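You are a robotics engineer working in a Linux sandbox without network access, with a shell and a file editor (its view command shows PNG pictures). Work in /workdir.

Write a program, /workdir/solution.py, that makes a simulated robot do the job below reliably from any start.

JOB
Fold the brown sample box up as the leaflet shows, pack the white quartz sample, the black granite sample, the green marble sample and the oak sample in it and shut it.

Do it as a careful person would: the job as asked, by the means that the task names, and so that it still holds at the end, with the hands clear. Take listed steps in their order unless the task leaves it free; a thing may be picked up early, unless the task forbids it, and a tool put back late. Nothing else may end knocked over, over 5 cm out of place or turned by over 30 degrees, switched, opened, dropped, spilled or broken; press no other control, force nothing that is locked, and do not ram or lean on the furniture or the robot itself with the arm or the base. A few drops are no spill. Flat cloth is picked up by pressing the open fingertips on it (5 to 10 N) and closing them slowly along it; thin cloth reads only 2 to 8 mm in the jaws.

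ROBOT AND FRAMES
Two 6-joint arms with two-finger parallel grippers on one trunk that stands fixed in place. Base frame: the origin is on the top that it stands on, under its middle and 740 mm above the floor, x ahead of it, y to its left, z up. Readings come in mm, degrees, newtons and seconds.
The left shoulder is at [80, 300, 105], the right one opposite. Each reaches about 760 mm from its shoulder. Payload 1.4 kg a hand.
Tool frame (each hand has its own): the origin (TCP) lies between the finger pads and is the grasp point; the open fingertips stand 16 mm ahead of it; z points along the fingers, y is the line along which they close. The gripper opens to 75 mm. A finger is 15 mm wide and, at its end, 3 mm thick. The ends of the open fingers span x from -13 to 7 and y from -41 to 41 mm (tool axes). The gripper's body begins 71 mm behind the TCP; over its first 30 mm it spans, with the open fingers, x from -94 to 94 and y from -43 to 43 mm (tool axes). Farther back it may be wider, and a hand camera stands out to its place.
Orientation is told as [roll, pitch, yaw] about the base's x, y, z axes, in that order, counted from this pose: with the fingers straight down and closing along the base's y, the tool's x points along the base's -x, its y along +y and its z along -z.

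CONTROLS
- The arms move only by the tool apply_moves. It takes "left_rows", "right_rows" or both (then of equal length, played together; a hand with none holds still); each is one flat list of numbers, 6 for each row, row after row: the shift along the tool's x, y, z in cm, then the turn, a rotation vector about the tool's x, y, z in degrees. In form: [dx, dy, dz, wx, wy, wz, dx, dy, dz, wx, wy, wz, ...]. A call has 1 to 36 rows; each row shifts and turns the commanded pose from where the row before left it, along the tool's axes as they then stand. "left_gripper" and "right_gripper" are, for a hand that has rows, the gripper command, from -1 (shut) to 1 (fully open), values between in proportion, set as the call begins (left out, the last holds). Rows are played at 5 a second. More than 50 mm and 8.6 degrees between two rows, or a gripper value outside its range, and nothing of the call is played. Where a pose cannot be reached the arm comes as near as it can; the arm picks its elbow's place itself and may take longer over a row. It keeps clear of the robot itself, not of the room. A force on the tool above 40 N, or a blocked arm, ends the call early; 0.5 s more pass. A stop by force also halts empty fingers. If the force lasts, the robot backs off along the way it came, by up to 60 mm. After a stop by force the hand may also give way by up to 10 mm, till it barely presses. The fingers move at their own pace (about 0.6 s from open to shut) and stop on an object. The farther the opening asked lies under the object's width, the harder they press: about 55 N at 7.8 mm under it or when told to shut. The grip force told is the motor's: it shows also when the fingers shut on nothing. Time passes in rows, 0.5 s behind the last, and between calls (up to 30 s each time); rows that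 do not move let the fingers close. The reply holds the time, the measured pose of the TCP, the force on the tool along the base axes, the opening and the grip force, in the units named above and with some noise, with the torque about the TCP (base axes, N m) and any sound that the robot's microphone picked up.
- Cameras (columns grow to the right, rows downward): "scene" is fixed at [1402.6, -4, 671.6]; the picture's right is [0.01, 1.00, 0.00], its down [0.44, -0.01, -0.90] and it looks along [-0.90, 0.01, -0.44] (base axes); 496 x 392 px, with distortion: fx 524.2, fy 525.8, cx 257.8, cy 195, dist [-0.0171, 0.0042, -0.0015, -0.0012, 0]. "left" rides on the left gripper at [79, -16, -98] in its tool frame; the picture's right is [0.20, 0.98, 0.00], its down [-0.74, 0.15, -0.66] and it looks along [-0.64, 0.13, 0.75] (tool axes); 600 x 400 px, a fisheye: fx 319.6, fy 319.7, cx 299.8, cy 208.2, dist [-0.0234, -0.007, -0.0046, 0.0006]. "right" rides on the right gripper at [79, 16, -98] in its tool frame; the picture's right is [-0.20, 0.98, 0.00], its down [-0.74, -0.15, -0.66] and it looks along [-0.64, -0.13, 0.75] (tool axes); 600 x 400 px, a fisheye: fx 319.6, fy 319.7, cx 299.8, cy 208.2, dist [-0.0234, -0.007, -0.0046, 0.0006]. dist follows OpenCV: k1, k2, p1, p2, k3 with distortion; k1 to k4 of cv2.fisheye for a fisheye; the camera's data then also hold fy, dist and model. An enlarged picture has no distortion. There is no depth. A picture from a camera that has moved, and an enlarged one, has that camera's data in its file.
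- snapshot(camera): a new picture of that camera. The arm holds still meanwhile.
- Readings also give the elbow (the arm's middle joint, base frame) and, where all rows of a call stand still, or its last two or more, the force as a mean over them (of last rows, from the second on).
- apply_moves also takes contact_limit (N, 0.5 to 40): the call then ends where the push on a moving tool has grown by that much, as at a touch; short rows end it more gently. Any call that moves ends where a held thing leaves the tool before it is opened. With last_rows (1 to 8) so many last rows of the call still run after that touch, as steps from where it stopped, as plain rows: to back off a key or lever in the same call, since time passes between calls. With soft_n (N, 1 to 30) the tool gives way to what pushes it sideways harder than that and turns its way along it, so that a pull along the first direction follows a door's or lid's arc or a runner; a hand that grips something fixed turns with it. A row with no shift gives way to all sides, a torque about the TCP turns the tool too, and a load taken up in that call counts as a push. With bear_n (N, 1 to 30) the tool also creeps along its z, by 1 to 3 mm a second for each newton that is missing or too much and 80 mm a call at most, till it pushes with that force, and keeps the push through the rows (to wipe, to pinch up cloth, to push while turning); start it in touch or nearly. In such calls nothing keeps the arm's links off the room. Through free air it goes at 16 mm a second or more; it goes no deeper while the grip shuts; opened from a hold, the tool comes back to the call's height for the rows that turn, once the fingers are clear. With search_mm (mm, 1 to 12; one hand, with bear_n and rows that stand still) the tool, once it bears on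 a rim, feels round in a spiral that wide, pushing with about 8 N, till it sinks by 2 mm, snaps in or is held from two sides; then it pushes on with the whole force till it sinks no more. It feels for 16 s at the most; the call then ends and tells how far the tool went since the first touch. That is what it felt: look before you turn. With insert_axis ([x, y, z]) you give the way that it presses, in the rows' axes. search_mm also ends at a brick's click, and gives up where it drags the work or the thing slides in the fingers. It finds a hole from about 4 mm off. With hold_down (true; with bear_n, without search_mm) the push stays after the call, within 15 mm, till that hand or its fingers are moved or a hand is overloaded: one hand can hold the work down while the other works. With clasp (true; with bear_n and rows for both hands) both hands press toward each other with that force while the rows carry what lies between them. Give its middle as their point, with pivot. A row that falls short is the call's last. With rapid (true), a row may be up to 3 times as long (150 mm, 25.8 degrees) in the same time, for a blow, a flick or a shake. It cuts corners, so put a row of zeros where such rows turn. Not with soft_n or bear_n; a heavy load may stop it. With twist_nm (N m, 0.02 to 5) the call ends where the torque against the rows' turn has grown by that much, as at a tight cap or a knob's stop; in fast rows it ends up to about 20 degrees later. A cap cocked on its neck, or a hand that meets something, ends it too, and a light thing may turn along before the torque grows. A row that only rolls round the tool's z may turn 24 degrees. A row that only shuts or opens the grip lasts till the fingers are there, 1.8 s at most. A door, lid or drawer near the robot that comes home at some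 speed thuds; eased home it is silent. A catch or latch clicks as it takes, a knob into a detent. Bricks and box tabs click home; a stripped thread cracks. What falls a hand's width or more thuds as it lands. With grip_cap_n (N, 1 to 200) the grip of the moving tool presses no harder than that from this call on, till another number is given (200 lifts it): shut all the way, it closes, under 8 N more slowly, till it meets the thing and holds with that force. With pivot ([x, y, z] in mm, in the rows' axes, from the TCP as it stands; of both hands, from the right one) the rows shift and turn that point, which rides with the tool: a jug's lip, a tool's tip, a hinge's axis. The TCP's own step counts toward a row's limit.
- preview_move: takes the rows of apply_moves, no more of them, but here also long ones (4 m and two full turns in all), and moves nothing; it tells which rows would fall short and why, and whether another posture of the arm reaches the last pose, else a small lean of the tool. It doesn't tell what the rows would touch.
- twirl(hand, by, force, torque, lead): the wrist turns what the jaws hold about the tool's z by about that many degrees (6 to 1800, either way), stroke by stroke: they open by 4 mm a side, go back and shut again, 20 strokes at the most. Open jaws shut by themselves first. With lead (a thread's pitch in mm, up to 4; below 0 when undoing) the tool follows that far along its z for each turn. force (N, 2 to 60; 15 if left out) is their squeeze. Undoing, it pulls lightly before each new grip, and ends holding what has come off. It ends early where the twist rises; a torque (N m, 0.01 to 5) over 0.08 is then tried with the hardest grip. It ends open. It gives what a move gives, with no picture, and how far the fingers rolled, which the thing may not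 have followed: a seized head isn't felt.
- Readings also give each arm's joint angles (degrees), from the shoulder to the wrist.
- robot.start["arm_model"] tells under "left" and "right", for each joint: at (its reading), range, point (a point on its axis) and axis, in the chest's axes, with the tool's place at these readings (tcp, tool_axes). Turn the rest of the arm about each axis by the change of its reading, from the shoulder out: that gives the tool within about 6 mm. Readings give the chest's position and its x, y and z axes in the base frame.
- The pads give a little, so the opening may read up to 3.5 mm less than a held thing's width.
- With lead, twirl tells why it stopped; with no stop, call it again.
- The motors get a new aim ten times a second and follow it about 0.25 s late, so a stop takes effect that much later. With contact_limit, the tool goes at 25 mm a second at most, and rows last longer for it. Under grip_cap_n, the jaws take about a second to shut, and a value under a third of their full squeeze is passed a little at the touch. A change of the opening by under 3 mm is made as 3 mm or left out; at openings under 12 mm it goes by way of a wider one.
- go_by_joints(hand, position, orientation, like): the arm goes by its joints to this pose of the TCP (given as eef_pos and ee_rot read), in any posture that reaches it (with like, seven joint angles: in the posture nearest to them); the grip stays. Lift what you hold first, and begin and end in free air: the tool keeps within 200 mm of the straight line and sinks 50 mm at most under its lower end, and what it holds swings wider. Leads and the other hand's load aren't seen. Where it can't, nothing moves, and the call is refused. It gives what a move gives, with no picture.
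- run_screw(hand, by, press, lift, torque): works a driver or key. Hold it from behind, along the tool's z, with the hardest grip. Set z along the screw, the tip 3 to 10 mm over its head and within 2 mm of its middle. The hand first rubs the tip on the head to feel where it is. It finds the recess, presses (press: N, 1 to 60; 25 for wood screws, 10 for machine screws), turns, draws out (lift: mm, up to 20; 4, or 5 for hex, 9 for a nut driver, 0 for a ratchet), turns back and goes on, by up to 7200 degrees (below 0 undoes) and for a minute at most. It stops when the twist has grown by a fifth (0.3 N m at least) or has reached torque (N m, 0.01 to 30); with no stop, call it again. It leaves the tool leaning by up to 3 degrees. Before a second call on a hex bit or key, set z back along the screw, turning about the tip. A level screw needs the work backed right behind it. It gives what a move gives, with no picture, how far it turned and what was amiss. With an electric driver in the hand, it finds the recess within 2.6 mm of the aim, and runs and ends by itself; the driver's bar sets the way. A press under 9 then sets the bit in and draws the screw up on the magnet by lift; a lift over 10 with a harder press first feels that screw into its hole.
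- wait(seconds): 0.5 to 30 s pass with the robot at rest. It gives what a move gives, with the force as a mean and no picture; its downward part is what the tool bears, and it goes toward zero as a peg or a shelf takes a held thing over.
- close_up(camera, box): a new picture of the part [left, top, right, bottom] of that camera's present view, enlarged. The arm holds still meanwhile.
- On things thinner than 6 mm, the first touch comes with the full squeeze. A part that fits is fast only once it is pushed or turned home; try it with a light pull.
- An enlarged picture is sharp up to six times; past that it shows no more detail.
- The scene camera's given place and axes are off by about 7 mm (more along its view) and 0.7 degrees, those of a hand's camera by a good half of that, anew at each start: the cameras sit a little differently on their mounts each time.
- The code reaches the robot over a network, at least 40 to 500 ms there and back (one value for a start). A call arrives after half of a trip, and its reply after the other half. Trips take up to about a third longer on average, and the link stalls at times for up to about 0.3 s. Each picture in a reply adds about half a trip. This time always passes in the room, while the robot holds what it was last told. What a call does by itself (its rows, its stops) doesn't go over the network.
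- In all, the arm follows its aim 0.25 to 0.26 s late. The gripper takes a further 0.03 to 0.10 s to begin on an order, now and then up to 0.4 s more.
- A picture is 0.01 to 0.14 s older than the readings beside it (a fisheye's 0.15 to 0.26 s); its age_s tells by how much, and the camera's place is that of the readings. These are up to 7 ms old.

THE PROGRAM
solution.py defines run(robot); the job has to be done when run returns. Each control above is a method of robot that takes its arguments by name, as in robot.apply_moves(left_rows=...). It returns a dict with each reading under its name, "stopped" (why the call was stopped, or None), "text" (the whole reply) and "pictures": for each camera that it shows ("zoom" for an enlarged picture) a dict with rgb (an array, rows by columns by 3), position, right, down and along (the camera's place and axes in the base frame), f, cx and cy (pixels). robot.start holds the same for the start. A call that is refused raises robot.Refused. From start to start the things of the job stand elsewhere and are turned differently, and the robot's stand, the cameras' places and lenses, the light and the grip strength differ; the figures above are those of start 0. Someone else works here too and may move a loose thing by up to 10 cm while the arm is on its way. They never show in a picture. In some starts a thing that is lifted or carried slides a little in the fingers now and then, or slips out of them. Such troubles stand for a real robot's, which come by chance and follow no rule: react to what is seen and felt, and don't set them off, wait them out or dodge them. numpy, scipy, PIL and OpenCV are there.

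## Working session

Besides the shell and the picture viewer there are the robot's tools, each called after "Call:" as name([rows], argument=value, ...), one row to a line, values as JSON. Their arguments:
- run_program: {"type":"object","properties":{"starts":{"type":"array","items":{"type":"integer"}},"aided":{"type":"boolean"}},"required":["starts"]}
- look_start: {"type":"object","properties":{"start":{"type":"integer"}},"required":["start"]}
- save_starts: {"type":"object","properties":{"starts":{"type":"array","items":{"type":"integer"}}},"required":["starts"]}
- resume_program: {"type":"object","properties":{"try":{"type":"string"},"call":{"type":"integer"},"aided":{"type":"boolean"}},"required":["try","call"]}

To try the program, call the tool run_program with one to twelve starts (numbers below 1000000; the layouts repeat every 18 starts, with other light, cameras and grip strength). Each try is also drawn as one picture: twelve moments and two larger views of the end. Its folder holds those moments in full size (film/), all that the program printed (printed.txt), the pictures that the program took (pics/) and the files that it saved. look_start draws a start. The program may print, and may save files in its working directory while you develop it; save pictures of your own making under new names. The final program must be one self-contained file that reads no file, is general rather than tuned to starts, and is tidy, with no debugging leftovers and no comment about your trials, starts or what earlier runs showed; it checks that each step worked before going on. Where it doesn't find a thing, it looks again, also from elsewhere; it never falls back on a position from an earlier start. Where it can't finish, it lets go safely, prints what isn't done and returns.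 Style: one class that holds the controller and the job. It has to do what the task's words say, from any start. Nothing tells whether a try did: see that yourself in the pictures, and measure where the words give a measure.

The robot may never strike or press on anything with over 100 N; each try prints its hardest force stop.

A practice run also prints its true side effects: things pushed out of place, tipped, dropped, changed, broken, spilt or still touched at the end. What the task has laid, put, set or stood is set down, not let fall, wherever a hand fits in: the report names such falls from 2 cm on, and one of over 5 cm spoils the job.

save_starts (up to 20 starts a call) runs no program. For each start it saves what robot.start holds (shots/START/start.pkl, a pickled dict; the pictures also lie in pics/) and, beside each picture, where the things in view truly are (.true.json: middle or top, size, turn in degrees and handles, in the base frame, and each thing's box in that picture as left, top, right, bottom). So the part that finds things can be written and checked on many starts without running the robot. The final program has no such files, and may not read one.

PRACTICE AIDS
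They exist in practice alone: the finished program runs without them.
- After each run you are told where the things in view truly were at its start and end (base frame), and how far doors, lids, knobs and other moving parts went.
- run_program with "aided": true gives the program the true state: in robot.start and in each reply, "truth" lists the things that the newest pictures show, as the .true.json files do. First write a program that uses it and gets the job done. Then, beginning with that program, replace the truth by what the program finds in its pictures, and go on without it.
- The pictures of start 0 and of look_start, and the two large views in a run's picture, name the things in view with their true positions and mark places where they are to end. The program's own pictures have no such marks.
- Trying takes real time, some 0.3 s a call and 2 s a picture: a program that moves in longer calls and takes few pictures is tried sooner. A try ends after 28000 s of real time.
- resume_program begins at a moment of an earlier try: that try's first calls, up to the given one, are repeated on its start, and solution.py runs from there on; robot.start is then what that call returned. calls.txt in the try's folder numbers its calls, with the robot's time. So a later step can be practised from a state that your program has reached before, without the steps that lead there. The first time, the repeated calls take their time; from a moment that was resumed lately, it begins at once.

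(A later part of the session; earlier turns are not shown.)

```bash
cd /workdir; cat src/a_geometry.py src/b_box.py
```

```text
"""Folds a flat mailer box as its leaflet shows, packs four samples in it and shuts it.

Lengths are in mm, angles in degrees, forces in N. Points are in the base frame unless they are said
to be in the box's frame: origin in the middle of its floor, X to its right, Y toward its lid.
"""
import re
from collections import namedtuple
from itertools import product

import cv2
import numpy as np
from scipy import ndimage, optimize
from scipy.spatial.transform import Rotation

# ------------------------------------------------------------------------------------ geometry

EX, EY, UP = np.eye(3)
ZERO = np.zeros(3)
DOWN = np.diag([-1., 1., -1.])


def cos_sin(degrees):
    return np.cos(np.radians(degrees)), np.sin(np.radians(degrees))


def wrap(degrees):
    return (degrees + 180) % 360 - 180


def length(vectors):
    return np.linalg.norm(vectors, axis=-1)


def dot(a, b):
    return (a * b).sum(-1)


def toward(azimuth):
    c, s = cos_sin(azimuth)
    return np.stack([c, s, 0 * c], -1)


def azimuth_of(vector):
    return np.degrees(np.arctan2(vector[..., 1], vector[..., 0]))


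def turn_by(vector):
    return cv2.Rodrigues(np.radians(np.asarray(vector, float)))[0]


def turn_of(axes):
    return np.degrees(Rotation.from_matrix(axes).as_rotvec())


def tool(heading, lean=0., lean_to=0.):
    """Axes of a hand that points down, its camera behind `heading`, its wrist leant toward `lean_to`."""
    return turn_by(lean * toward(lean_to + 90)) @ turn_by(heading * UP) @ DOWN


def fingers(along, edge):
    """Axes of a hand whose fingers point `along`, with their straight edge toward `edge`."""
    x = edge - along * (edge @ along)
    x = x / length(x)
    return np.stack([x, np.cross(along, x), along], 1)


# ------------------------------------------------------------------------------------ the arms

HANDS = ('left', 'right')
OTHER = {'left': 'right', 'right': 'left'}
SIDE = {'left': 1, 'right': -1}
FOOT = {hand: np.array([60., 300. * SIDE[hand], 105.]) for hand in HANDS}
LOW = np.array([-148., -88., 2., -88., -88., -118.])
HIGH = np.array([148., 118., 175., 88., 88., 118.])
STIFFNESS = np.array([80., 80., 80., 10., 10., 10.])          # N m / rad
UPPER_ARM, FOREARM, FOREARM_BEND, WRIST_LINK = 264., 252.24, 13.76, 74.
TIP = np.array([-3., 0., 16.])                                # the fingertips' middle, from the TCP
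WRIST_TO_TIP = np.array([44., 0., 166.3]) + TIP


def links(hand, joints):
    """Origins [..., 5, 3] and axes [..., 5, 3, 3] of foot, upper arm, forearm, wrist and fingertips."""
    swing, q2, q3, q4, q5, q6 = np.moveaxis(joints, -1, 0)
    out, side = toward(swing), toward(swing + 90)

    def pitched(angle):
        c, s = cos_sin(angle[..., None])
        return np.stack([c * out - s * UP, side, s * out + c * UP], -1)

    foot, upper, fore, wrist = map(pitched, (0 * q2, q2, q2 + q3 - FOREARM_BEND, q2 + q3 + q4))
    (c5, s5), (c6, s6) = cos_sin(q5[..., None]), cos_sin(q6[..., None])
    across = c5 * side - s5 * wrist[..., 2]
    tip = np.stack([c6 * wrist[..., 0] + s6 * across, c6 * across - s6 * wrist[..., 0],
                    c5 * wrist[..., 2] + s5 * side], -1)
    steps = [FOOT[hand] + 0 * out, 20 * out, UPPER_ARM * upper[..., 2],
             FOREARM * fore[..., 2] + WRIST_LINK * wrist[..., 2], tip @ WRIST_TO_TIP]
    return np.cumsum(np.stack(steps, -2), -2), np.stack([foot, upper, fore, wrist, tip], -3)


def forward(hand, joints):
    origins, axes = links(hand, joints)
    return origins[..., 4, :], axes[..., 4, :, :]


def inverse(hand, tip, axes):
    """Joint angles for a pose of the fingertips; not a number where it lies beyond the arm's length."""
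    wrist = tip - axes @ WRIST_TO_TIP - FOOT[hand]
    swing = azimuth_of(wrist)
    out, side, x, z = toward(swing), toward(swing + 90), axes[..., 0], axes[..., 2]
    pitch = np.degrees(np.arctan2(dot(z, out), z[..., 2]))
    pitch = (pitch + 45) % 360 - 45
    c, s = cos_sin(pitch)
    far, high = dot(wrist, out) - WRIST_LINK * s - 20, wrist[..., 2] - WRIST_LINK * c
    cosine = (far ** 2 + high ** 2 - UPPER_ARM ** 2 - FOREARM ** 2) / (2 * UPPER_ARM * FOREARM)
    bend = np.arccos(np.where(abs(cosine) <= 1, cosine, np.nan))
    q2 = np.degrees(np.arctan2(far, high) - np.arctan2(FOREARM * np.sin(bend), UPPER_ARM + FOREARM * np.cos(bend)))
    q3 = np.degrees(bend) + FOREARM_BEND
    level = c[..., None] * out - s[..., None] * UP
    q5 = np.degrees(np.arcsin(np.clip(dot(z, side), -1, 1)))
    q6 = np.degrees(np.arctan2(dot(np.cross(level, x), z), dot(level, x)))
    return np.stack([swing, q2, q3, pitch - q2 - q3, q5, q6], -1)


def spare(joints):
    """How far the joints are from their limits."""
    return np.nan_to_num(np.minimum(joints - LOW, HIGH - joints), nan=-99.).min(-1)


def levers(hand, joints):
    """Joint torques (N m) for each newton of push at the fingertips, and for each N m of twist."""
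    origins, axes = links(hand, joints)
    points = origins[..., [0, 1, 2, 3, 3, 3], :]
    points[..., 3, :] -= WRIST_LINK * axes[..., 3, :, 2]
    side = axes[..., 0, :, 1]
    about = np.stack([axes[..., 0, :, 2], side, side, side, -axes[..., 3, :, 0], axes[..., 4, :, 2]], -2)
    return np.cross(about, origins[..., 4:, :] - points) / 1000, about


def bent(hand, joints, push, twist):
    """The joint angles to ask for, so that the soft arm stands at `joints` while it pushes and twists."""
    per_push, per_twist = levers(hand, joints)
    return joints + np.degrees((dot(per_push, push[..., None, :]) + dot(per_twist, twist[..., None, :])) / STIFFNESS)


# An arm's bulk as balls: link, middle in that link's axes, radius. The fingers' balls come last.
BULK = np.array(
    [(0, 0, 0, z, 56) for z in (-65, 0)]
    + [(1, 0, 0, z, 42) for z in (60, 115, 170, 220, 264)]
    + [(2, -55 + 55 * t, 0, 25 + 227 * t, 37) for t in np.linspace(0, .85, 6)]
    + [(3, 0, 0, -74, 48)] + [(3, x, 0, 0, 42) for x in (-65, -25, 15)]
    + [(4, -41, 0, -145, 33)] + [(4, x, y, -102, 24) for x in (-72, -41, -10) for y in (-22, 22)]
    + [(4, 40, -8, -110, 17), (4, 82, -16, -116, 19)]
    + [(4, x, y * (r - 5), z, r) for x, z, r in ((0, -6, 6), (0, -28, 9), (0, -56, 12), (-25, -30, 9), (-52, -58, 12))
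       for y in (-1, 1)], float)
RADII = BULK[:, 4]
FIRST_WRIST, FIRST_FINGER = 13, len(BULK) - 10
TABLE_WEIGHT = np.where(np.arange(len(BULK)) < FIRST_FINGER, 1, 3)      # fingers have to come close to the table
TABLE_GRACE = np.where(BULK[:, 3] == -6, 99, 0)
POLE_RADIUS, POLE_FOOT_RADIUS, POLE_FOOT_HEIGHT = 28., 50., 95.


def balls(hand, joints, opening):
    """Middles [..., ball, 3] of the balls that make up an arm."""
    origins, axes = links(hand, np.nan_to_num(joints))
    link, local = BULK[:, 0].astype(int), BULK[:, 1:4] * [1, SIDE[hand], 1]
    middles = origins[..., link, :] + dot(axes[..., link, :, :], local[:, None, :])
    apart = np.sign(local[FIRST_FINGER:, 1:2]) * np.asarray(opening)[..., None, None] / 2
    middles[..., FIRST_FINGER:, :] += apart * axes[..., 4:, :, 1]
    return middles


def gap_between(a, radii_a, b, radii_b):
    """The least gap between two sets of balls."""
    square = dot(a, a)[..., :, None] + dot(b, b)[..., None, :] - 2 * a @ np.swapaxes(b, -1, -2)
    return (np.sqrt(np.maximum(square, 0)) - radii_a[:, None] - radii_b).min((-1, -2))


def gap_to_robot(middles):
    """An arm's least gap to the camera pole and to its own foot and upper arm."""
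    rest, radii = middles[..., 2:, :], RADII[2:]
    out = length(rest[..., :2])
    pole = np.minimum(out - POLE_RADIUS, np.maximum(out - POLE_FOOT_RADIUS, rest[..., 2] - POLE_FOOT_HEIGHT)) - radii
    own = gap_between(middles[..., FIRST_WRIST + 4:, :], RADII[FIRST_WRIST + 4:], middles[..., :7, :], RADII[:7]) - 12
    return np.minimum(pole.min(-1), own)


def gap_to_table(middles):
    return ((middles[..., 2] - RADII) * TABLE_WEIGHT + TABLE_GRACE)[..., 2:].min(-1)


# ------------------------------------------------------------------------------------ the box

CARD = 3.
HALF, WALL = 76.5, 48.                  # the floor's half width between creases; the walls' height
EAR_CREASE, TOP_CREASE, INNER_CREASE = 73.2, -124.5, -131.2
LID_CREASE, FLAP_CREASE, WING_CREASE = 124.5, 267.7, 71.8
FRONT_END, FLAP_END = -175.5, 307.
Panel = namedtuple('Panel', 'parent crease outward outline')


def mirrored(half):
    return half + [(-x, y) for x, y in reversed(half)]


def flat_panels():
    """Each panel of the flat blank: what it hangs on, a point of that crease, its way outward, its outline."""
    panels = {
        'floor': Panel(None, None, None, mirrored([(HALF, -HALF), (HALF, HALF)])),
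        'front wall': Panel('floor', (0, -HALF), -EY, mirrored([(75.5, TOP_CREASE), (75.5, -HALF)])),
        'wall top': Panel('front wall', (0, TOP_CREASE), -EY, mirrored([(72.5, INNER_CREASE), (72.5, TOP_CREASE)])),
        'inner wall': Panel('wall top', (0, INNER_CREASE), -EY, mirrored([(71.7, FRONT_END), (71.7, INNER_CREASE)])),
        'back wall': Panel('floor', (0, HALF), EY, mirrored([(75.5, HALF), (75.5, LID_CREASE)])),
        'lid': Panel('back wall', (0, LID_CREASE), EY, mirrored([(WING_CREASE, LID_CREASE), (WING_CREASE, FLAP_CREASE)])),
        'lid flap': Panel('lid', (0, FLAP_CREASE), EY, mirrored([(66, FLAP_CREASE), (55, FLAP_END)]))}
    for name, sign in (('left', -1), ('right', 1)):
        def outline(*points):
            return [(sign * x, y) for x, y in points[::sign]]

        side = f'{name} side'
        panels[side] = Panel('floor', (sign * HALF, 0), sign * EX, outline(
            (HALF, -EAR_CREASE), (124.3, -EAR_CREASE), (124.3, EAR_CREASE), (HALF, EAR_CREASE)))
        panels[f'{name} front ear'] = Panel(side, (0, -EAR_CREASE), -EY, outline(
            (78.5, -131.7), (111, -131.7), (122.4, -113), (122.4, -EAR_CREASE), (78.5, -EAR_CREASE)))
        panels[f'{name} back ear'] = Panel(side, (0, EAR_CREASE), EY, outline(
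            (78.5, EAR_CREASE), (122.4, EAR_CREASE), (122.4, 110), (113, 129.3), (78.5, 129.3)))
        panels[f'{name} lid wing'] = Panel('lid', (sign * WING_CREASE, 0), sign * EX, outline(
            (WING_CREASE, 131.5), (84, 134), (101, 152), (111, 176), (111, 245), (WING_CREASE, 259)))
    return panels


PANELS = flat_panels()
CREASES = [name for name in PANELS if name != 'floor']


def folded(angles):
    """For each panel the turn and the shift that take it from the flat blank to its place in the box's frame."""
    places = {'floor': (np.eye(3), ZERO)}
    for name in CREASES:
        panel = PANELS[name]
        point = np.array([*panel.crease, CARD / 2])
        turn = turn_by(angles[name] * np.array([panel.outward[1], -panel.outward[0], 0]))
        axes, shift = places[panel.parent]
        places[name] = axes @ turn, axes @ (point - turn @ point) + shift
    return places


def gap_to_box(middles, radii, angles, names=PANELS):
    """The least gap between balls, given in the box's frame, and these panels."""
    places, gaps = folded(angles), []
    for name in names:
        axes, shift = places[name]
        outline = np.array(PANELS[name].outline)
        flat = (middles - shift) @ axes
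        beyond = flat - np.clip(flat, [*outline.min(0), 0], [*outline.max(0), CARD])
        gaps.append((length(beyond) - radii).min(-1))
    return np.min(gaps, 0)


# A pose of the fingertips, with the force and the torque (N m) that they exert and the opening of the jaws.
Aim = namedtuple('Aim', 'tip axes jaws push twist', defaults=[0., ZERO, ZERO])


def raised(aim, by):
    return Aim(aim.tip + by * UP, aim.axes, aim.jaws)


def drawn_back(aim, by):
    return Aim(aim.tip - by * aim.axes[:, 2], aim.axes, aim.jaws)


def by_finger(point, axes, jaws, finger, push=ZERO):
    """The aim that puts the pad of one finger (1 or -1 along the tool's y) on a point."""
    lever = axes[:, 1] * finger * jaws / 2
    return Aim(point - lever, axes, jaws, push, np.cross(lever, push) / 1000)


def stacked(aims):
    return Aim(*(np.array(field, float) for field in zip(*aims)))


def carried(aim, axes, origin):
    """An aim, or a stack of aims, that is given in a frame, told in the frame outside."""
    back = np.swapaxes(axes, -1, -2)
    if axes.ndim > 2:
        axes, origin = axes[:, None], origin[:, None]
    return Aim(aim.tip @ back + origin, axes @ aim.axes, aim.jaws, aim.push @ back, aim.twist @ back)


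def frame_of(place):
    """Axes and origin of a thing that stands at (x, y, yaw), or of a stack of them."""
    place = np.asarray(place, float)
    x = toward(place[..., 2])
    return np.stack([x, toward(place[..., 2] + 90), UP + 0 * x], -1), place * [1, 1, 0]


def bulk(hand, aim):
    """How far an aim is from the joints' limits, and the arm's balls, as it stands and as it is asked to."""
    joints = inverse(hand, aim.tip, aim.axes)
    asked = bent(hand, np.nan_to_num(joints), aim.push, aim.twist)
    return np.minimum(spare(joints), spare(asked)), balls(hand, joints, aim.jaws), balls(hand, asked, aim.jaws)


REST = {hand: Aim(np.array([300., 350. * SIDE[hand], 150.]), tool(0)) for hand in HANDS}
```

```bash
cd /workdir; cat src/c_motion.py src/d_plan.py
```

```text
class BoxPacker:
    """The controller and the job. A step that fails raises RuntimeError."""

    def __init__(self, robot):
        self.robot = robot
        self.reading = robot.start
        self.offset = {hand: np.zeros(6) for hand in HANDS}
        self.trim = {hand: np.zeros(6) for hand in HANDS}
        self.sent = {hand: self.read(hand) for hand in HANDS}
        self.aim = {hand: Aim(*self.sent[hand], 75.) for hand in HANDS}
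        self.heard = ''

    # -------------------------------------------------------------------------------- moving

    def call(self, control, **arguments):
        reply = getattr(self.robot, control)(**arguments)
        if 'left_eef_pos' in reply:
            self.reading = reply
        self.heard += ''.join(line for line in reply['text'].split('\n') if line.startswith('heard'))
        return reply

    def read(self, hand):
        """The fingertips' pose as the motors tell it."""
        axes = Rotation.from_euler('xyz', self.reading[f'{hand}_ee_rot'], degrees=True).as_matrix() @ DOWN
        return np.array(self.reading[f'{hand}_eef_pos'], float) + axes @ TIP, axes

    def joints(self, hand):
        return inverse(hand, *self.read(hand)) + self.offset[hand]

    def pose(self, hand):
        return forward(hand, self.joints(hand))

    def jaws(self, hand):
        return self.reading[f'{hand}_opening']

    def felt(self, hand):
        """The force that the fingertips exert, from how far the soft joints trail their command."""
        joints = inverse(hand, *self.read(hand))
        torque = STIFFNESS * np.radians(inverse(hand, *self.sent[hand]) - self.trim[hand] - joints)
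        weight = np.array([1, 1, 1, 4, 4, 4.])
        return np.linalg.lstsq(levers(hand, joints)[0] * weight[:, None], torque * weight, rcond=None)[0]

    def resync(self, hand):
        """In free air: gives the arm a known command, from which the rows count on."""
        tip, axes = self.read(hand)
        tip = tip + 10 * UP
        self.call('go_by_joints', hand=hand, position=(tip - axes @ TIP).tolist(),
                  orientation=Rotation.from_matrix(axes @ DOWN).as_euler('xyz', degrees=True).tolist())
        self.sent[hand] = tip, axes
        self.aim[hand] = Aim(*self.pose(hand), self.aim[hand].jaws)

    def move(self, ways, mm=30., still=0):
        """Takes the hands through their lists of aims together, by at most `mm` a row."""
        steps = {hand: [] for hand in ways}
        for index in range(max(map(len, ways.values()))):
            legs = {hand: (self.aim[hand], way[min(index, len(way) - 1)]) for hand, way in ways.items()}
            turns = {hand: turn_of(a.axes.T @ b.axes) for hand, (a, b) in legs.items()}
            count = int(np.ceil(max(max(length(b.tip - a.tip) / mm, length(turns[hand]) / 8, length(b.push - a.push) / 3.5, .5)
                                    for hand, (a, b) in legs.items())))
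            for hand, (a, b) in legs.items():
                steps[hand] += [Aim(a.tip + t * (b.tip - a.tip), a.axes @ turn_by(t * turns[hand]), b.jaws,
                                    a.push + t * (b.push - a.push), a.twist + t * (b.twist - a.twist))
                                for t in np.arange(1, count + 1) / count]
                self.aim[hand] = b
        poses = {}
        for hand, aims in steps.items():
            aims = stacked(aims + aims[-1:] * still)
            joints = inverse(hand, aims.tip, aims.axes)
            if spare(joints).min() < -8:
                self.aim.update({hand: Aim(*self.pose(hand), self.jaws(hand)) for hand in ways})
                raise RuntimeError(f'the {hand} hand does not reach')
            asked = bent(hand, joints, aims.push, aims.twist) - self.offset[hand] + self.trim[hand]
            poses[hand] = list(zip(*forward(hand, np.clip(asked, LOW + 1, HIGH - 1))))
        self.play(poses)

    def play(self, poses):
        """Sends poses as rows. The jaws get the opening of the hands' last aims."""
        index, count = 0, len(next(iter(poses.values())))
        while index < count:
            rows, reached = {hand: [] for hand in poses}, []
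            while index < count and len(reached) < 36:
                shifts, turns = {}, {}
                for hand in poses:
                    (tip, axes), (next_tip, next_axes) = self.sent[hand], poses[hand][index]
                    shifts[hand] = (next_tip - next_axes @ TIP - tip + axes @ TIP) @ axes
                    turns[hand] = turn_of(axes.T @ next_axes)
                parts = 1 + int(max(max(length(shifts[hand]) / 49, length(turns[hand]) / 8.5) for hand in poses))
                for hand in poses:
                    tip, axes = self.sent[hand]
                    rows[hand] += [*(shifts[hand] / parts / 10), *(turns[hand] / parts)]
                    next_axes = axes @ turn_by(turns[hand] / parts)
                    self.sent[hand] = tip + axes @ shifts[hand] / parts + (next_axes - axes) @ TIP, next_axes
                reached.append(index)
                index += parts == 1
            reply = self.call('apply_moves', **{f'{hand}_rows': np.round(rows[hand], 4).tolist() for hand in poses},
                              **{f'{hand}_gripper': float(np.clip(self.aim[hand].jaws / 37.5 - 1, -1, 1)) for hand in poses})
            if reply['stopped']:
                self.sent = {hand: self.read(hand) for hand in HANDS}
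                if 'left the tool' in reply['stopped']:
                    index = reached[int(re.search(r'row (\d+)|$', reply['stopped']).group(1) or len(reached)) - 1]
                    continue
            if reply['stopped'] or 'short by' in reply['text']:
                self.aim = {hand: Aim(*self.pose(hand), self.aim[hand].jaws) for hand in HANDS}
                raise RuntimeError(reply['stopped'] or 'a move fell short')

    # -------------------------------------------------------------------------------- finding room

    def in_room(self, aim):
        return carried(aim, *frame_of(self.place))

    def gap_to_things(self, middles):
        """An arm's least gap to the robot and to what stands on the table, but for the box."""
        gap = np.minimum(gap_to_robot(middles), gap_to_table(middles))
        if len(self.obstacles):
            gap = np.minimum(gap, gap_between(middles[..., 2:, :], RADII[2:], self.obstacles[:, :3], self.obstacles[:, 3]))
        return gap

    def ways_to(self, hand, goal):
        """Joint paths [way, step, joint] from a hand's aim to a goal, what each costs, and the arm's balls."""
        first, last, rest = (inverse(hand, aim.tip, aim.axes) for aim in (self.aim[hand], goal, REST[hand]))
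        middle, swing = (first + last) / 2, np.arange(6) == 0
        paths, costs = [], []
        for via, rise in product((middle, np.where(swing, first, last), np.where(swing, last, first), rest), (0, 7, 15, 26, 40)):
            lift = np.array([0, -rise, 0, 0, 0, 0])
            corners = np.array([first, first + lift, via + lift, last + lift, last])
            covered = np.r_[0, np.cumsum(length(np.diff(corners, axis=0)) + 1e-3)]
            paths.append(np.stack([np.interp(np.linspace(0, covered[-1], 121), covered, joint) for joint in corners.T], 1))
            costs.append(covered[-1] / 50)
        paths = np.array(paths)
        middles = balls(hand, paths[:, ::4], max(self.aim[hand].jaws, goal.jaws))
        axes, origin = frame_of(self.place)
        gaps = np.minimum(self.gap_to_things(middles), gap_to_box((middles - origin) @ axes, RADII, self.angles))
        tips = middles[:, :, FIRST_FINGER]
        wanted = np.min([gaps[:, end] + length(tips - tips[:, end]) / 5 for end in ([0], [-1])], 0).clip(max=22)
        return paths, np.array(costs) + (wanted - gaps).max(1).clip(0), middles

    def travel(self, goals):
        """Takes hands through free air to their aims, by the shortest of some ways that keep clear of everything."""
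        options = {}
        for hand in HANDS:
            if hand in goals:
                options[hand] = self.ways_to(hand, goals[hand])
            else:
                options[hand] = None, np.zeros(1), bulk(hand, self.aim[hand])[2][None, None]
        (_, left_costs, left), (_, right_costs, right) = options.values()
        gaps = np.array([gap_between(way[:, 7:], RADII[7:], right[:, :, 7:], RADII[7:]) for way in left])
        wanted = np.minimum(gaps[0, 0, [0, -1]].min() - 1, 15)
        costs = left_costs[:, None] + right_costs + 4 * (wanted - gaps.min(-1)).clip(0)
        if not costs.min() < 45:
            raise RuntimeError('there is no free way for the hands')
        chosen = dict(zip(HANDS, np.unravel_index(costs.argmin(), costs.shape)))
        poses = {hand: forward(hand, options[hand][0][chosen[hand]]) for hand in goals}
        rows = np.max([np.maximum(length(np.diff(tips, axis=0)) / 42, length(turn_of(np.swapaxes(axes[1:], 1, 2) @ axes[:-1])) / 7)
                       for tips, axes in poses.values()], 0).cumsum()
        picks = np.searchsorted(rows, np.linspace(0, rows[-1], 2 + int(rows[-1]))[1:-1]).tolist() + [119]
        self.move({hand: [Aim(tips[k + 1], axes[k + 1], goals[hand].jaws) for k in picks] for hand, (tips, axes) in poses.items()}, mm=50)

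    def rest(self, *hands):
        goals = {hand: REST[hand]._replace(jaws=self.aim[hand].jaws) for hand in hands or HANDS
                 if length(self.aim[hand].tip - REST[hand].tip) > 1}
        if goals:
            self.travel(goals)

    def rehearse(self, script, style):
        """The aims, in the box's frame, that a script would go through."""
        self.rehearsal = []
        script(**style)
        aims, self.rehearsal = self.rehearsal, None
        return stacked(aims)

    def room_for(self, place, hand, aims, holds):
        """The least gap that a hand has for these aims with the other at the best of these holds, and that hold."""
        frame = frame_of(place)
        reach, standing, asked = bulk(hand, carried(aims, *frame))
        own = min(3 * reach.min(), self.gap_to_things(standing).min(), gap_to_robot(asked).min() + 5)
        if holds is None or own < 0:
            return own, None
        against = aims.push[length(aims.push[:, :2]).argmax()] * [-.5, -.5, 0]
        reach, hold_standing, hold_asked = bulk(OTHER[hand], carried(holds._replace(push=holds.push + against), *frame))
        reach = np.minimum(reach, bulk(OTHER[hand], carried(raised(holds, 90), *frame)._replace(push=0 * holds.push, twist=holds.twist))[0])
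        gaps = np.min([3 * reach, self.gap_to_things(hold_standing), gap_to_robot(hold_asked) + 5], 0)
        for index in np.flatnonzero(gaps > 0):
            gaps[index] = min(gaps[index], gap_between(asked[:, 7:], RADII[7:], hold_asked[index, 7:], RADII[7:]).min(),
                              gap_between(standing[:, 7:], RADII[7:], hold_standing[index, 7:], RADII[7:]).min())
        best = gaps.argmax()
        return min(own, gaps[best]), Aim(*(field[best] for field in holds))

    def work(self, *aims, mm=30., still=0):
        """Takes the working hand through aims in the box's frame; the holding hand bears against its push."""
        if self.rehearsal is not None:
            self.rehearsal += aims
            return
        ways = {self.worker: [self.in_room(aim) for aim in aims]}
        if self.holding is not None:
            ways[OTHER[self.worker]] = [self.holding._replace(push=self.holding.push - aim.push * [.5, .5, 0])
                                        for aim in ways[self.worker]]
        self.move(ways, mm, still)

    def pause(self, seconds):
        if self.rehearsal is None:
            self.call('wait', seconds=seconds)
```

```bash
cd /workdir/dev; cat y.py fake.py e27.py e30.py
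```

```text
STATE=None
import pickle
np.set_printoptions(precision=1,suppress=True,linewidth=200)
class Y(BoxPacker):
    hide=()
    def __init__(s,robot):
        BoxPacker.__init__(s,robot); s.things={}; s.ncall=0; s.rehearsal=None; s.holding=None; s.obstacles=np.zeros((0,4))
        s.offset={'left':np.array([-1.1,0.9,-0.9,0.3,2.5,0.2]),'right':np.array([-1.6,1.4,-1.0,1.9,0.3,-2.6])}
        if STATE:
            st=pickle.loads(bytes.fromhex(STATE)); s.__dict__.update(st); s.aim={h:Aim(a[0],a[1],s.jaws(h)) if len(a)==4 else Aim(*a) for h,a in s.aim.items()}
        s.truth(robot.start); s.look()
    def travel(s,h,g=None): BoxPacker.travel(s,h if g is None else {h:g})
    def truth(s,r):
        t=r.get('truth')
        if t:
            for x in (t['things'] if isinstance(t, dict) else t): s.things[x['name'].replace('brown sample box', '').strip() or 'box'] = x
    def call(s,control,**k):
        r=BoxPacker.call(s,control,**k); s.ncall+=1; s.truth(r)
        if r.get('stopped'): print('STOPPED',r['stopped'])
        if 'short by' in r['text']: print([l for l in r['text'].split('\n') if 'short' in l])
        return r
    def look(s):
        b=s.things['box']; s.place=np.array([*b['centre'][:2],b['yaw']],float); s.angles={k:s.things.get(k,{'now':0})['now'] for k in CREASES}
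    def mark(s,tag):
        if s.rehearsal is not None: return
        print('MARK',tag,s.ncall)
        open(f'state_{s.ncall}.txt','w').write(pickle.dumps({'aim':{h:tuple(a) for h,a in s.aim.items()},**{k:getattr(s,k) for k in ('sent','things','scene','ncall')}}).hex())
    def zoom(s,P=(0,60,50),half=200):
        if s.rehearsal is not None: return
        B,b=frame_of(s.place); c=s.scene; d=b+B@P-c['position']; z=d@c['along']; u=c['cx']+c['f']*(d@c['right'])/z; v=c['cy']+c['f']*(d@c['down'])/z; k=half*c['f']/z
        return s.call('close_up',camera='scene',box=[float(max(0,u-k)),float(max(0,v-k*.79)),float(min(496,u+k)),float(min(392,v+k*.79))])
    def rep(s,tag,*hands):
        if s.rehearsal is not None: return
        b=s.things['box']; B,o=frame_of(s.place)
        ab=lambda k:''.join(w[0] for w in k.split()).upper() if k not in('lid','lid flap') else k[-4:].strip()
        f=lambda v:','.join(f'{x:.0f}' for x in v)
        print(f"{tag:7s}",*[f"{h[0]} {f((s.pose(h)[0]-o)@B)} e{f((s.pose(h)[0]-s.aim[h].tip)@B)} F{f(s.felt(h)@B)} op{s.jaws(h):.0f} |" for h in hands or [s.worker]],' '.join(f"{ab(k)}={v['now']:.0f}" for k,v in s.things.items() if 'now' in v and abs(v['now'])>1.5 and ab(k) not in s.hide),'|',*[int(v) for v in b['centre']],int(b['yaw']),b['tilt'],s.heard); s.heard=''
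    def presses(s,points,force=12,leans=(0,25,40)):
        H=stacked([Aim(np.array([*p,2.]),tool(hd,ln,to),0.,-force*UP) for p in points for hd in range(0,360,45) for ln in leans for to in range(0,360,45 if ln else 360)])
        return s.clear(H)
    def clear(s,H,first=None):
        local=BULK[FIRST_WRIST+4:,1:4]; m=H.tip[:,None]+local@np.swapaxes(H.axes,1,2)
        ok=gap_to_box(m,RADII[FIRST_WRIST+4:],s.angles,[k for k in PANELS if k!='floor' and (s.angles[k]>15 or k in('lid',))])>4
        return Aim(*(f[ok] for f in H))
    def choose(s,script,styles,holds,hands=HANDS,place=None):
        out=[]
        for st in styles:
            aims=s.rehearse(script,st)
            for h in hands: out.append((*s.room_for(s.place if place is None else place,h,aims,holds),h,st,aims))
        return max(out,key=lambda o:o[0])
    def do(s,script,styles,holds=None,hands=HANDS,rest=True):
        room,hold,h,st,aims=s.choose(script,styles,holds,hands); print('DO',script.__name__,h,st,'room %.0f'%room); s.worker=h; g=OTHER[h]
        if room<-15: raise SystemExit
        if hold is not None:
            a=s.in_room(hold); s.lasthold=hold.tip,hold.axes[:,2]; BoxPacker.travel(s,{g:raised(a,90),h:s.in_room(Aim(*(f[0] for f in aims)))}); s.move({g:[raised(a,8)]}); s.move({g:[raised(a,-5)]},mm=5)
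            s.holding=a._replace(tip=s.pose(g)[0]); s.move({g:[s.holding]})
        else: s.travel(h,s.in_room(Aim(*(f[0] for f in aims))))
        script(**st)
        if hold is not None:
            a=s.holding; s.holding=None; s.move({g:[raised(a,0),raised(a,70)]})
        if rest: s.rest()
        s.look()
    def fold_ear(s,sx,sy,flip,first=-30,shut=24,wait=0):
        crease=np.array([sx*HALF,sy*EAR_CREASE,30.]); out,on=sx*EX,sy*EY; axes=tool(90*flip)
        lead=24 if axes[:,0]@on>0 else 6; finger=-np.sign(axes[:,1]@out)
        A=lambda x,y,jaws,push=ZERO:by_finger(crease+out*x+on*(y+lead),axes,jaws,finger,push)
        def arc(th): c,n=cos_sin(th); return A(12-40*n,36*c+1.5,55,-1.5*(out*c+on*n)*np.clip(th/30,0,1))
        s.work(raised(arc(first),50)); s.work(*[arc(t) for t in range(first,136,15)],mm=10); s.rep('sweep')
        s.work(A(-22,-38,24),mm=10,still=2); s.rep('pinch')
        if shut<24: s.work(A(-5,-40,8)._replace(jaws=shut),mm=10,still=3); s.rep('pinch')
        if wait: s.pause(wait)
        s.work(A(-26,-25,45),raised(A(-26,-25,45),50),mm=12); s.rep('off')
    def wall_grip(s,way,lean,jaws=0.,tilt=0.,lift=0.,X=15):
        T=turn_by(-tilt*EX); hinge=np.array([0,HALF,0.])
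        return Aim(hinge+T@(np.array([X*way,-73,22])-hinge)+lift*UP,T@tool(90+90*way,lean,90-90*way),jaws)
    def raise_back(s,way,lean,most=90):
        G=lambda *a,**k:s.wall_grip(way,lean,*a,**k)
        s.work(raised(G(36),50)); s.work(G(36),mm=15); s.work(G(),still=3); s.rep('grip')
        for a,b in ((0,20),(20,45),(45,most)):
            s.work(*[G(0,t,-3) for t in np.linspace(a,b,4)[1:]],mm=15); s.rep('tilt')
        s.pause(8)
        s.work(*[G(0,t,-1) for t in np.linspace(most,0,7)[1:]],mm=15); s.rep('down')
        s.work(G(36),still=2); s.work(raised(G(36),50)); s.rep('off')
    def shift_box(s,way,lean,to):
        G=lambda *a,**k:s.wall_grip(way,lean,*a,**k)
        s.work(raised(G(36),50)); s.work(G(36),mm=15); s.work(G(),still=3)
        B,o=frame_of(s.place)
        def at(a,t): return carried(carried(a,*frame_of(s.place+t*(np.array(to)-s.place))),B.T,-o@B)
        s.work(*[at(G(lift=1),t) for t in np.linspace(0,1,7)[1:]],mm=15); s.rep('slid')
        s.work(at(G(36),1),still=2); s.work(raised(at(G(36),1),50))
    def lid_frame(s,be,la):
        c,n=cos_sin(be); o=np.array([0,HALF+WALL*c,1.5+WALL*n]); c,n=cos_sin(be+la); return o,np.array([0,c,n]),np.array([0,-n,c])
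    def fold_wing(s,sx,rise,tau=30,end=148,wait=8):
        be,la=s.angles['back wall'],s.angles['lid']; ct,st=cos_sin(tau)
        def P(be,th,jaws=0.,e=23,back=0,T=0):
            o,S,N=s.lid_frame(be,la); c,n=cos_sin(th); w=sx*EX*c+N*n
            return drawn_back(Aim(o+S*(226-LID_CREASE)+sx*EX*WING_CREASE+w*e,fingers(-S*ct-w*st,-w),jaws),back)._replace(twist=-sx*S*T)
        s.work(P(be,0,40,back=55)); s.work(P(be,0,40),mm=15); s.rep('at'); s.work(P(be,0),still=3); s.rep('grip')
        up=max(be,rise-la)
        s.work(P(up,0),mm=10)
        for a,b in ((0,90),(90,130),(130,end)):
            s.work(*[P(up,t,T=.15) for t in np.linspace(a,b,5)[1:]]); s.rep('roll')
        s.pause(wait); s.rep('held'); s.zoom()
        s.work(*[P(up,t) for t in np.linspace(end,92,4)[1:]],P(be,92)); s.work(P(be,92,24),still=2); s.rep('open')
        s.work(P(be,92,24,back=55)); s.rep('off')
    def fold_flap(s,way,tau,low=15,end=120,wait=8):
        be,la=s.angles['back wall'],s.angles['lid']; ct,st=cos_sin(tau)
        def P(be,ph,jaws=0.,back=0,T=0):
            o,S,N=s.lid_frame(be,la); c,n=cos_sin(ph); f=S*c+N*n
            return drawn_back(Aim(o+S*(FLAP_CREASE-LID_CREASE)+f*14-way*EX*5,fingers(-f*ct-way*EX*st,-way*EX),jaws),back)._replace(twist=EX*T)
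        s.work(P(be,0,40,back=55)); s.work(P(be,0,40),mm=15); s.rep('at'); s.work(P(be,0),still=3); s.rep('grip')
        for a,b in ((0,60),(60,95),(95,end)):
            s.work(*[P(be+(low-la-be)*t/end,t,T=.15) for t in np.linspace(a,b,5)[1:]]); s.rep('roll')
        s.pause(wait); s.rep('held'); s.zoom()
        s.work(P(low-la+5,85),P(20-la,65)); s.work(P(20-la,60,44),still=2); s.rep('open')
        s.work(P(be-10,45,44,back=10),P(be,30,44,back=45)); s.rep('off')
    def pinch_flap(s,way,tau,shut=5,wait=4):
        be,la=s.angles['back wall'],s.angles['lid']; ct,st=cos_sin(tau); o,S,N=s.lid_frame(be,la)
        def P(d,jaws,mid,push=0): return Aim(o+S*(FLAP_CREASE-LID_CREASE+d)+N*mid,fingers(-S*ct-way*EX*st,-way*EX),jaws,-S*push)
        s.work(P(45,44,8)); s.work(P(10,44,8,1),P(-8,40,10,3)._replace(jaws=44),mm=10); s.rep('push')
        s.work(P(-30,34,13,3),mm=10); s.rep('push'); s.work(P(-32,8,3)._replace(jaws=shut),still=3,mm=8); s.rep('pinch')
        s.pause(wait); s.rep('held'); s.zoom()
        s.work(P(-32,50,18),still=1); s.work(P(45,50,18),mm=15); s.rep('off')
    def push_flap(s,head,lean,wait=5):
        be=s.angles['back wall']; R=tool(head,lean,90)
        def P(be,d,n,push=ZERO): o,S,N=s.lid_frame(be,0); return Aim(o+S*(FLAP_CREASE-LID_CREASE+d)+N*n,R,0.,push)
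        s.work(raised(P(be,42,22),45)); s.work(P(be,42,20)); s.work(P(be,15,21),P(be*.9,-5,25,-2*EY),mm=8); s.rep('push')
        s.work(P(be*.4,-14,24,-3*EY-UP),P(0,-20,19,-3*EY-2*UP),mm=10); s.rep('push')
        s.work(P(0,-25,8,-EY-5*UP),mm=6); s.rep('push'); s.pause(wait); s.rep('held'); s.zoom()
        s.work(P(0,-15,30),P(be*.6,10,40),raised(P(be,20,40),30),mm=12); s.rep('off')
    def pack(s,name,slot):
        t=s.things[name]; B,o=frame_of(s.place); out=[]
        for h,a,b,lean in product(HANDS,range(4),range(4),(0,12,24)):
            G=lambda p,hd,z,j:Aim(np.array([*p[:2],z]),tool(hd,lean,hd+180),j)
            pick=G(t['centre'],t['yaw']+90*a,9,64); put=G(slot,90*b,8,54)
            aims=stacked([pick,raised(pick,75),s.in_room(raised(put,75)),s.in_room(put)]); r,m,_=bulk(h,aims)
            g=gap_to_box((m-o)@B,RADII,s.angles,CREASES).min()
            out.append((min(3*r.min(),s.gap_to_things(m).min(),3*g,40)-lean/6,h,pick,put,a,b,lean,g))
        room,h,pick,put,*st=max(out,key=lambda o:o[0]); print('PACK',name,h,room,st); s.worker=h; s.rest(OTHER[h])
        s.travel(h,raised(pick,60)); s.move({h:[pick]},mm=15); s.move({h:[pick._replace(jaws=0)]},still=3); s.move({h:[raised(pick,75)._replace(jaws=0)]}); print(s.jaws(h))
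        s.travel(h,s.in_room(raised(put,75))._replace(jaws=0)); s.work(raised(put,8)._replace(jaws=0),mm=20); s.work(raised(put,-1.5)._replace(jaws=0),mm=5); s.rep('put')
        s.work(put,still=2); s.work(raised(put,75)); print((np.array(s.things[name]['centre'])-o)@B,s.things[name]['yaw']-s.place[2])
    def close(s,head,lean=45,d=122):
        be=s.angles['back wall']
        def P(be,la,n=-2,push=ZERO,d=d,ln=None):
            o,S,N=s.lid_frame(be,la); ln=np.interp(be+la,[100,170],[lean,10]) if ln is None else ln
            return Aim(np.maximum(o+S*d+N*n,[-999,-999,3]),tool(head,ln,90),0.,push)
        s.work(P(be,0,25,d=190)); s.work(P(be,0,-22,d=170),P(be,0,-14,d=140)); s.rep('under')
        s.work(P(max(be,15),0,-12,d=134),P(max(be,28),0,-12,d=128),P(45,0,-6),P(60,0),P(75,0),P(90,0),mm=20); s.rep('up')
        for a,b in ((0,30),(30,50),(50,65),(65,75),(75,83),(83,90)):
            s.work(*[P(90,t,push=-EY*t/90*(1+0)) for t in np.linspace(a,b,3)[1:]],mm=12); s.rep('shut')
            if s.rehearsal is None and s.felt(s.worker)[2]<-9: s.zoom((0,0,50),130); raise SystemExit
            if b in(65,75): s.zoom((0,0,50),130)
        for f in (5,12): s.work(P(90,90,push=-f*UP-2*EY)); s.rep('press')
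        s.zoom((0,0,50),130); s.mark('pressed')
        s.work(P(90,90),raised(P(90,90,ln=20),30),raised(P(90,90,d=100,ln=35),80),mm=10); s.rep('off'); s.pause(3); s.zoom((0,0,50),150); s.rep('later')
    def push_wing(s,sx,head,lean,wait=1):
        be=s.angles['back wall']; R=tool(head,lean,90)
        def P(be,d,n,push=ZERO): o,S,N=s.lid_frame(be,0); return Aim(o+S*(205-LID_CREASE)+sx*EX*(WING_CREASE+d)+N*n,R,0.,push)
        s.work(raised(P(be,25,24),45)); s.work(P(be,25,26)); s.work(P(be,-5,27,-2*sx*EX),P(0,-20,22,-2*sx*EX-2*UP),mm=8); s.rep('push')
        s.work(P(0,-26,10,-5*UP),mm=6); s.rep('push'); s.pause(wait)
        s.work(P(0,-15,30),P(be,10,50),raised(P(be,10,50),30),mm=12); s.rep('off')
WALL_STYLES=[dict(way=w,lean=l) for w in (1,-1) for l in (0,20,35,50)]
MOCK=False
def fake(d,place=None,**a):
    if not MOCK: return
    if place: d.things['box'].update(centre=[*place[:2],2],yaw=place[2])
    for k,v in a.items(): d.things[k.replace('_',' ')]={'now':v}
    d.look()
def shut(s,head=180,lean=40,d=105):
    be=s.angles['back wall']
    def P(be,la,n=-2,push=ZERO,d=d,ln=None):
        o,S,N=s.lid_frame(be,la); ln=np.interp(be+la,[100,160],[lean,25]) if ln is None else ln
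        return Aim(o+S*d+N*n,tool(head,ln,90),0.,push)
    s.work(P(be,0,-5,d=185)); s.work(P(be,0,-22,d=160),P(be,0,-14,d=135)); s.rep('under')
    s.work(P(60,0,-6,d=125),P(75,0,d=120),P(90,0,d=118),mm=20); s.rep('up')
    for a,b in ((0,30),(30,50),(50,70)):
        s.work(*[P(90,t,push=-UP*t/70) for t in np.linspace(a,b,3)[1:]],mm=12); s.rep('shut')
    return P
Y.shut=shut
def tuck(s,P,A,B):
    def F(la,ph,e,push,R,X,back=0):
        o,S,N=s.lid_frame(90,la); c,n=cos_sin(ph); f=S*c+N*n; m=-S*n+N*c
        return Aim(o+S*(FLAP_CREASE-LID_CREASE)+f*e-m*(4+back)+X*EX,R,0.,m*push)
    other=balls(A,s.joints(A),0.); best=[]
    for hd,ln,to,X in product(range(0,360,45),(35,50),(-90,-60,-120),(-30,0,30)):
        R=tool(hd,ln,to); way=[F(70,60,28,0,R,X,25),F(70,60,28,0,R,X),F(70,80,28,2,R,X),F(70,106,28,3.5,R,X),F(78,104,22,4,R,X),F(78,104,16,0,R,X,30)]
        r,m,k=bulk(B,s.in_room(stacked(way))); Bx,o=frame_of(s.place)
        g=gap_to_box((m[3,:FIRST_FINGER+0]-o)@Bx,RADII[:FIRST_FINGER],dict(s.angles,**{'back wall':90,'lid':70,'lid flap':100}))
        g2=gap_to_box((m[3,FIRST_FINGER+2:]-o)@Bx,RADII[FIRST_FINGER+2:],dict(s.angles,**{'back wall':90,'lid':70,'lid flap':100}))
        best.append((min(3*r.min(),s.gap_to_things(m).min(),gap_between(k,RADII,other,RADII).min(),g,g2*6+10),hd,ln,to,X,way))
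    room,*st,way=max(best,key=lambda b:b[0]); print('TUCK',room,st); way=[s.in_room(a) for a in way]
    s.travel(B,way[0]); s.zoom((0,0,50),130); s.rep('ready',A,B)
    for a in way[1:4]: s.move({B:[a]},mm=8); s.rep('tuck',A,B)
    s.zoom((0,0,50),130)
    s.move({B:[way[4]],A:[s.in_room(P(90,78,push=-2*UP))]},mm=6); s.rep('down',A,B); s.zoom((0,0,50),130)
    s.move({B:[way[5]],A:[s.in_room(P(90,80,push=-2*UP))]},mm=10); s.rep('out',A,B)
    s.move({B:[raised(drawn_back(way[5],30),20)]})
    for la,f in ((85,3),(90,4),(90,8)): s.work(P(90,la,push=-f*UP-EY),mm=8); s.rep('press')
    s.work(P(90,90),raised(P(90,90),30),raised(P(90,90),60),mm=10); s.zoom((0,0,50),130); s.rep('off'); s.pause(10); s.zoom((0,0,50),130); s.rep('later')
def run(robot):
    d=Y(robot); d.hide=('LFE','RFE','IW','WT','FW','LBE','RBE')
    for sx in (-1,1):
        d.do(d.push_wing,[dict(sx=sx,head=h,lean=l) for h in (0,90,180,270) for l in (0,15)],d.presses([(0,-45),(0,-10)],leans=(0,30)))
    d.do(d.shift_box,[dict(w,to=(385,-50,115)) for w in WALL_STYLES]); fake(d,(385,-50,115))
    d.do(d.raise_back,WALL_STYLES); fake(d,back_wall=40)
    d.do(d.shift_box,[dict(w,to=(380,-25,145)) for w in WALL_STYLES]); fake(d,(380,-25,145)); d.zoom(); d.look(); d.mark('raised')
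    for n,p in zip(('white quartz sample','black granite sample','green marble sample','oak sample'),((-30,30),(30,30),(-30,-22),(30,-22))): d.pack(n,p)
    d.rest(); d.zoom(); d.look(); d.mark('packed')
    close(d)
def close(d):
    room,_,h,st,aims=d.choose(d.shut,[dict(lean=l) for l in (36,45)],None); print(room,h,st); d.worker=h
    d.travel(h,d.in_room(Aim(*(f[0] for f in aims)))); P=d.shut(**st); d.zoom((0,0,50),130); d.look(); d.mark('ajar'); fake(d,back_wall=90,lid=70)
    tuck(d,P,h,OTHER[h])
def scan(robot):
    d=Y(robot)
    for place in ((403,-26,145),(380,-25,145),(360,-25,145),(380,-10,150),(360,-30,120)):
        print(place,[(lambda r:(round(r[0]),r[2],r[3]))(d.choose(d.push_wing,[dict(sx=sx,head=h,lean=l) for h in (0,90,180,270) for l in (0,15)],d.presses([(0,-45),(0,-10)],leans=(0,30)),place=place)) for sx in (-1,1)])
def why(robot):
    d=Y(robot); print(d.angles)
    for h in (0,90,180,270):
        aims=d.rehearse(d.push_wing,dict(sx=-1,head=h,lean=0)); a=carried(aims,*frame_of((380,-25,145))); r,b,k=bulk('right',a)
        print(h,r,gap_to_robot(b),a.tip[0],inverse('right',a.tip,a.axes)[0])
def why(robot):
    d=Y(robot); H=d.presses([(0,-45),(0,-10)],leans=(0,30)); print(len(H.tip))
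    for h in (180,270):
        aims=d.rehearse(d.push_wing,dict(sx=-1,head=h,lean=0)); fr=frame_of((380,-25,145)); a=carried(aims,*fr); r,b,k=bulk('right',a)
        r2,b2,k2=bulk('left',carried(H,*fr)); g=np.array([gap_between(k[:,7:],RADII[7:],x[7:],RADII[7:]).min() for x in k2]); ok=r2>0
        print(h,ok.sum(),np.sort(g[ok])[-5:],np.sort(r2)[-5:],d.room_for((380,-25,145),'right',aims,H)[0],gap_to_robot(k),inverse('right',a.tip,a.axes)[:,3],bent('right',inverse('right',a.tip,a.axes),a.push,a.twist)[:,3])
def shut(s,head=180,lean=40,d=105):
    be=s.angles['back wall']
    def P(be,la,n=-2,push=ZERO,d=d,ln=None):
        o,S,N=s.lid_frame(be,la); ln=np.interp(be+la,[100,160],[lean,25]) if ln is None else ln
        return Aim(o+S*d+N*n,tool(head,ln,90),0.,push)
    s.work(P(be,0,-5,d=185)); s.work(P(be,0,-22,d=160),P(be,0,-14,d=135)); s.rep('under')
    s.work(P(60,0,-6,d=125),P(75,0,d=120),P(90,0,d=118),mm=20); s.rep('up')
    for a,b in ((0,30),(30,50),(50,70)):
        s.work(*[P(90,t,push=-UP*t/70) for t in np.linspace(a,b,3)[1:]],mm=12); s.rep('shut')
    return P
Y.shut=shut
def tuck(s,P,A,B):
    def F(la,ph,e,push,R,X,back=0):
        o,S,N=s.lid_frame(90,la); c,n=cos_sin(ph); f=S*c+N*n; m=-S*n+N*c
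        return Aim(o+S*(FLAP_CREASE-LID_CREASE)+f*e-m*(4+back)+X*EX,R,0.,m*push)
    other=balls(A,s.joints(A),0.); best=[]
    for hd,ln,to,X in product(range(0,360,45),(35,50),(-90,-60,-120),(-30,0,30)):
        R=tool(hd,ln,to); way=[F(70,60,28,0,R,X,25),F(70,60,28,0,R,X),F(70,80,28,2,R,X),F(70,106,28,3.5,R,X),F(78,104,22,4,R,X),F(78,104,16,0,R,X,30)]
        r,m,k=bulk(B,s.in_room(stacked(way))); Bx,o=frame_of(s.place)
        g=gap_to_box((m[3,:FIRST_FINGER+0]-o)@Bx,RADII[:FIRST_FINGER],dict(s.angles,**{'back wall':90,'lid':70,'lid flap':100}))
        g2=gap_to_box((m[3,FIRST_FINGER+2:]-o)@Bx,RADII[FIRST_FINGER+2:],dict(s.angles,**{'back wall':90,'lid':70,'lid flap':100}))
        best.append((min(3*r.min(),s.gap_to_things(m).min(),gap_between(k,RADII,other,RADII).min(),g,g2*6+10),hd,ln,to,X,way))
    room,*st,way=max(best,key=lambda b:b[0]); print('TUCK',room,st); way=[s.in_room(a) for a in way]
    s.travel(B,way[0]); s.zoom((0,0,50),130); s.rep('ready',A,B)
    for a in way[1:4]: s.move({B:[a]},mm=8); s.rep('tuck',A,B)
    s.zoom((0,0,50),130)
    s.move({B:[way[4]],A:[s.in_room(P(90,78,push=-2*UP))]},mm=6); s.rep('down',A,B); s.zoom((0,0,50),130)
    s.move({B:[way[5]],A:[s.in_room(P(90,80,push=-2*UP))]},mm=10); s.rep('out',A,B)
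    s.move({B:[raised(drawn_back(way[5],30),20)]})
    for la,f in ((85,3),(90,4),(90,8)): s.work(P(90,la,push=-f*UP-EY),mm=8); s.rep('press')
    s.work(P(90,90),raised(P(90,90),30),raised(P(90,90),60),mm=10); s.zoom((0,0,50),130); s.rep('off'); s.pause(10); s.zoom((0,0,50),130); s.rep('later')

def push_wing(s,sx,head,lean,to,wait=2):
    R=tool(head,lean,90-90*sx+to)
    def P(d,n,push=ZERO): return Aim(np.array([sx*(WING_CREASE+d),205,n]),R,0.,push)
    s.work(raised(P(38,24),45)); s.work(P(38,22)); s.work(P(10,25),P(-5,27,-2*sx*EX),P(-20,22,-2*sx*EX-2*UP),mm=8); s.rep('push')
    s.work(P(-27,7,-6*UP),mm=6); s.rep('push'); s.pause(wait)
    s.work(P(-15,30),P(10,60),mm=12); s.rep('off')
Y.push_wing=push_wing
def run(robot):
    d=Y(robot); d.hide=('LFE','RFE','IW','WT','FW','LBE','RBE')
    for sx in (-1,1):
        d.angles['back wall']=0; H=d.presses([(-sx*40,200),(-sx*40,150),(0,135),(-sx*40,110)],leans=(0,20,35)); d.look()
        d.do(d.push_wing,[dict(sx=sx,head=h,lean=l,to=0) for h in (0,90,180,270) for l in (0,15,25)],H,hands=["right"]); print(d.lasthold)
    d.do(d.shift_box,[dict(w,to=(385,-50,115)) for w in WALL_STYLES]); fake(d,(385,-50,115))
    d.do(d.raise_back,WALL_STYLES); fake(d,back_wall=40)
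    d.do(d.shift_box,[dict(w,to=(375,-25,145)) for w in WALL_STYLES]); fake(d,(375,-25,145)); d.zoom(); d.look(); d.mark('raised')
    for n,p in zip(('white quartz sample','black granite sample','green marble sample','oak sample'),((-30,30),(30,30),(-30,-22),(30,-22))): d.pack(n,p)
    d.rest(); d.zoom(); d.look(); d.mark('packed')
    close(d)
def close(d):
    room,_,h,st,aims=d.choose(d.shut,[dict(lean=l) for l in (36,45)],None); print(room,h,st); d.worker=h
    d.travel(h,d.in_room(Aim(*(f[0] for f in aims)))); P=d.shut(**st); d.zoom((0,0,50),130); d.look(); d.mark('ajar'); fake(d,back_wall=90,lid=70)
    if d.angles['lid']>60: tuck(d,P,h,OTHER[h])
```

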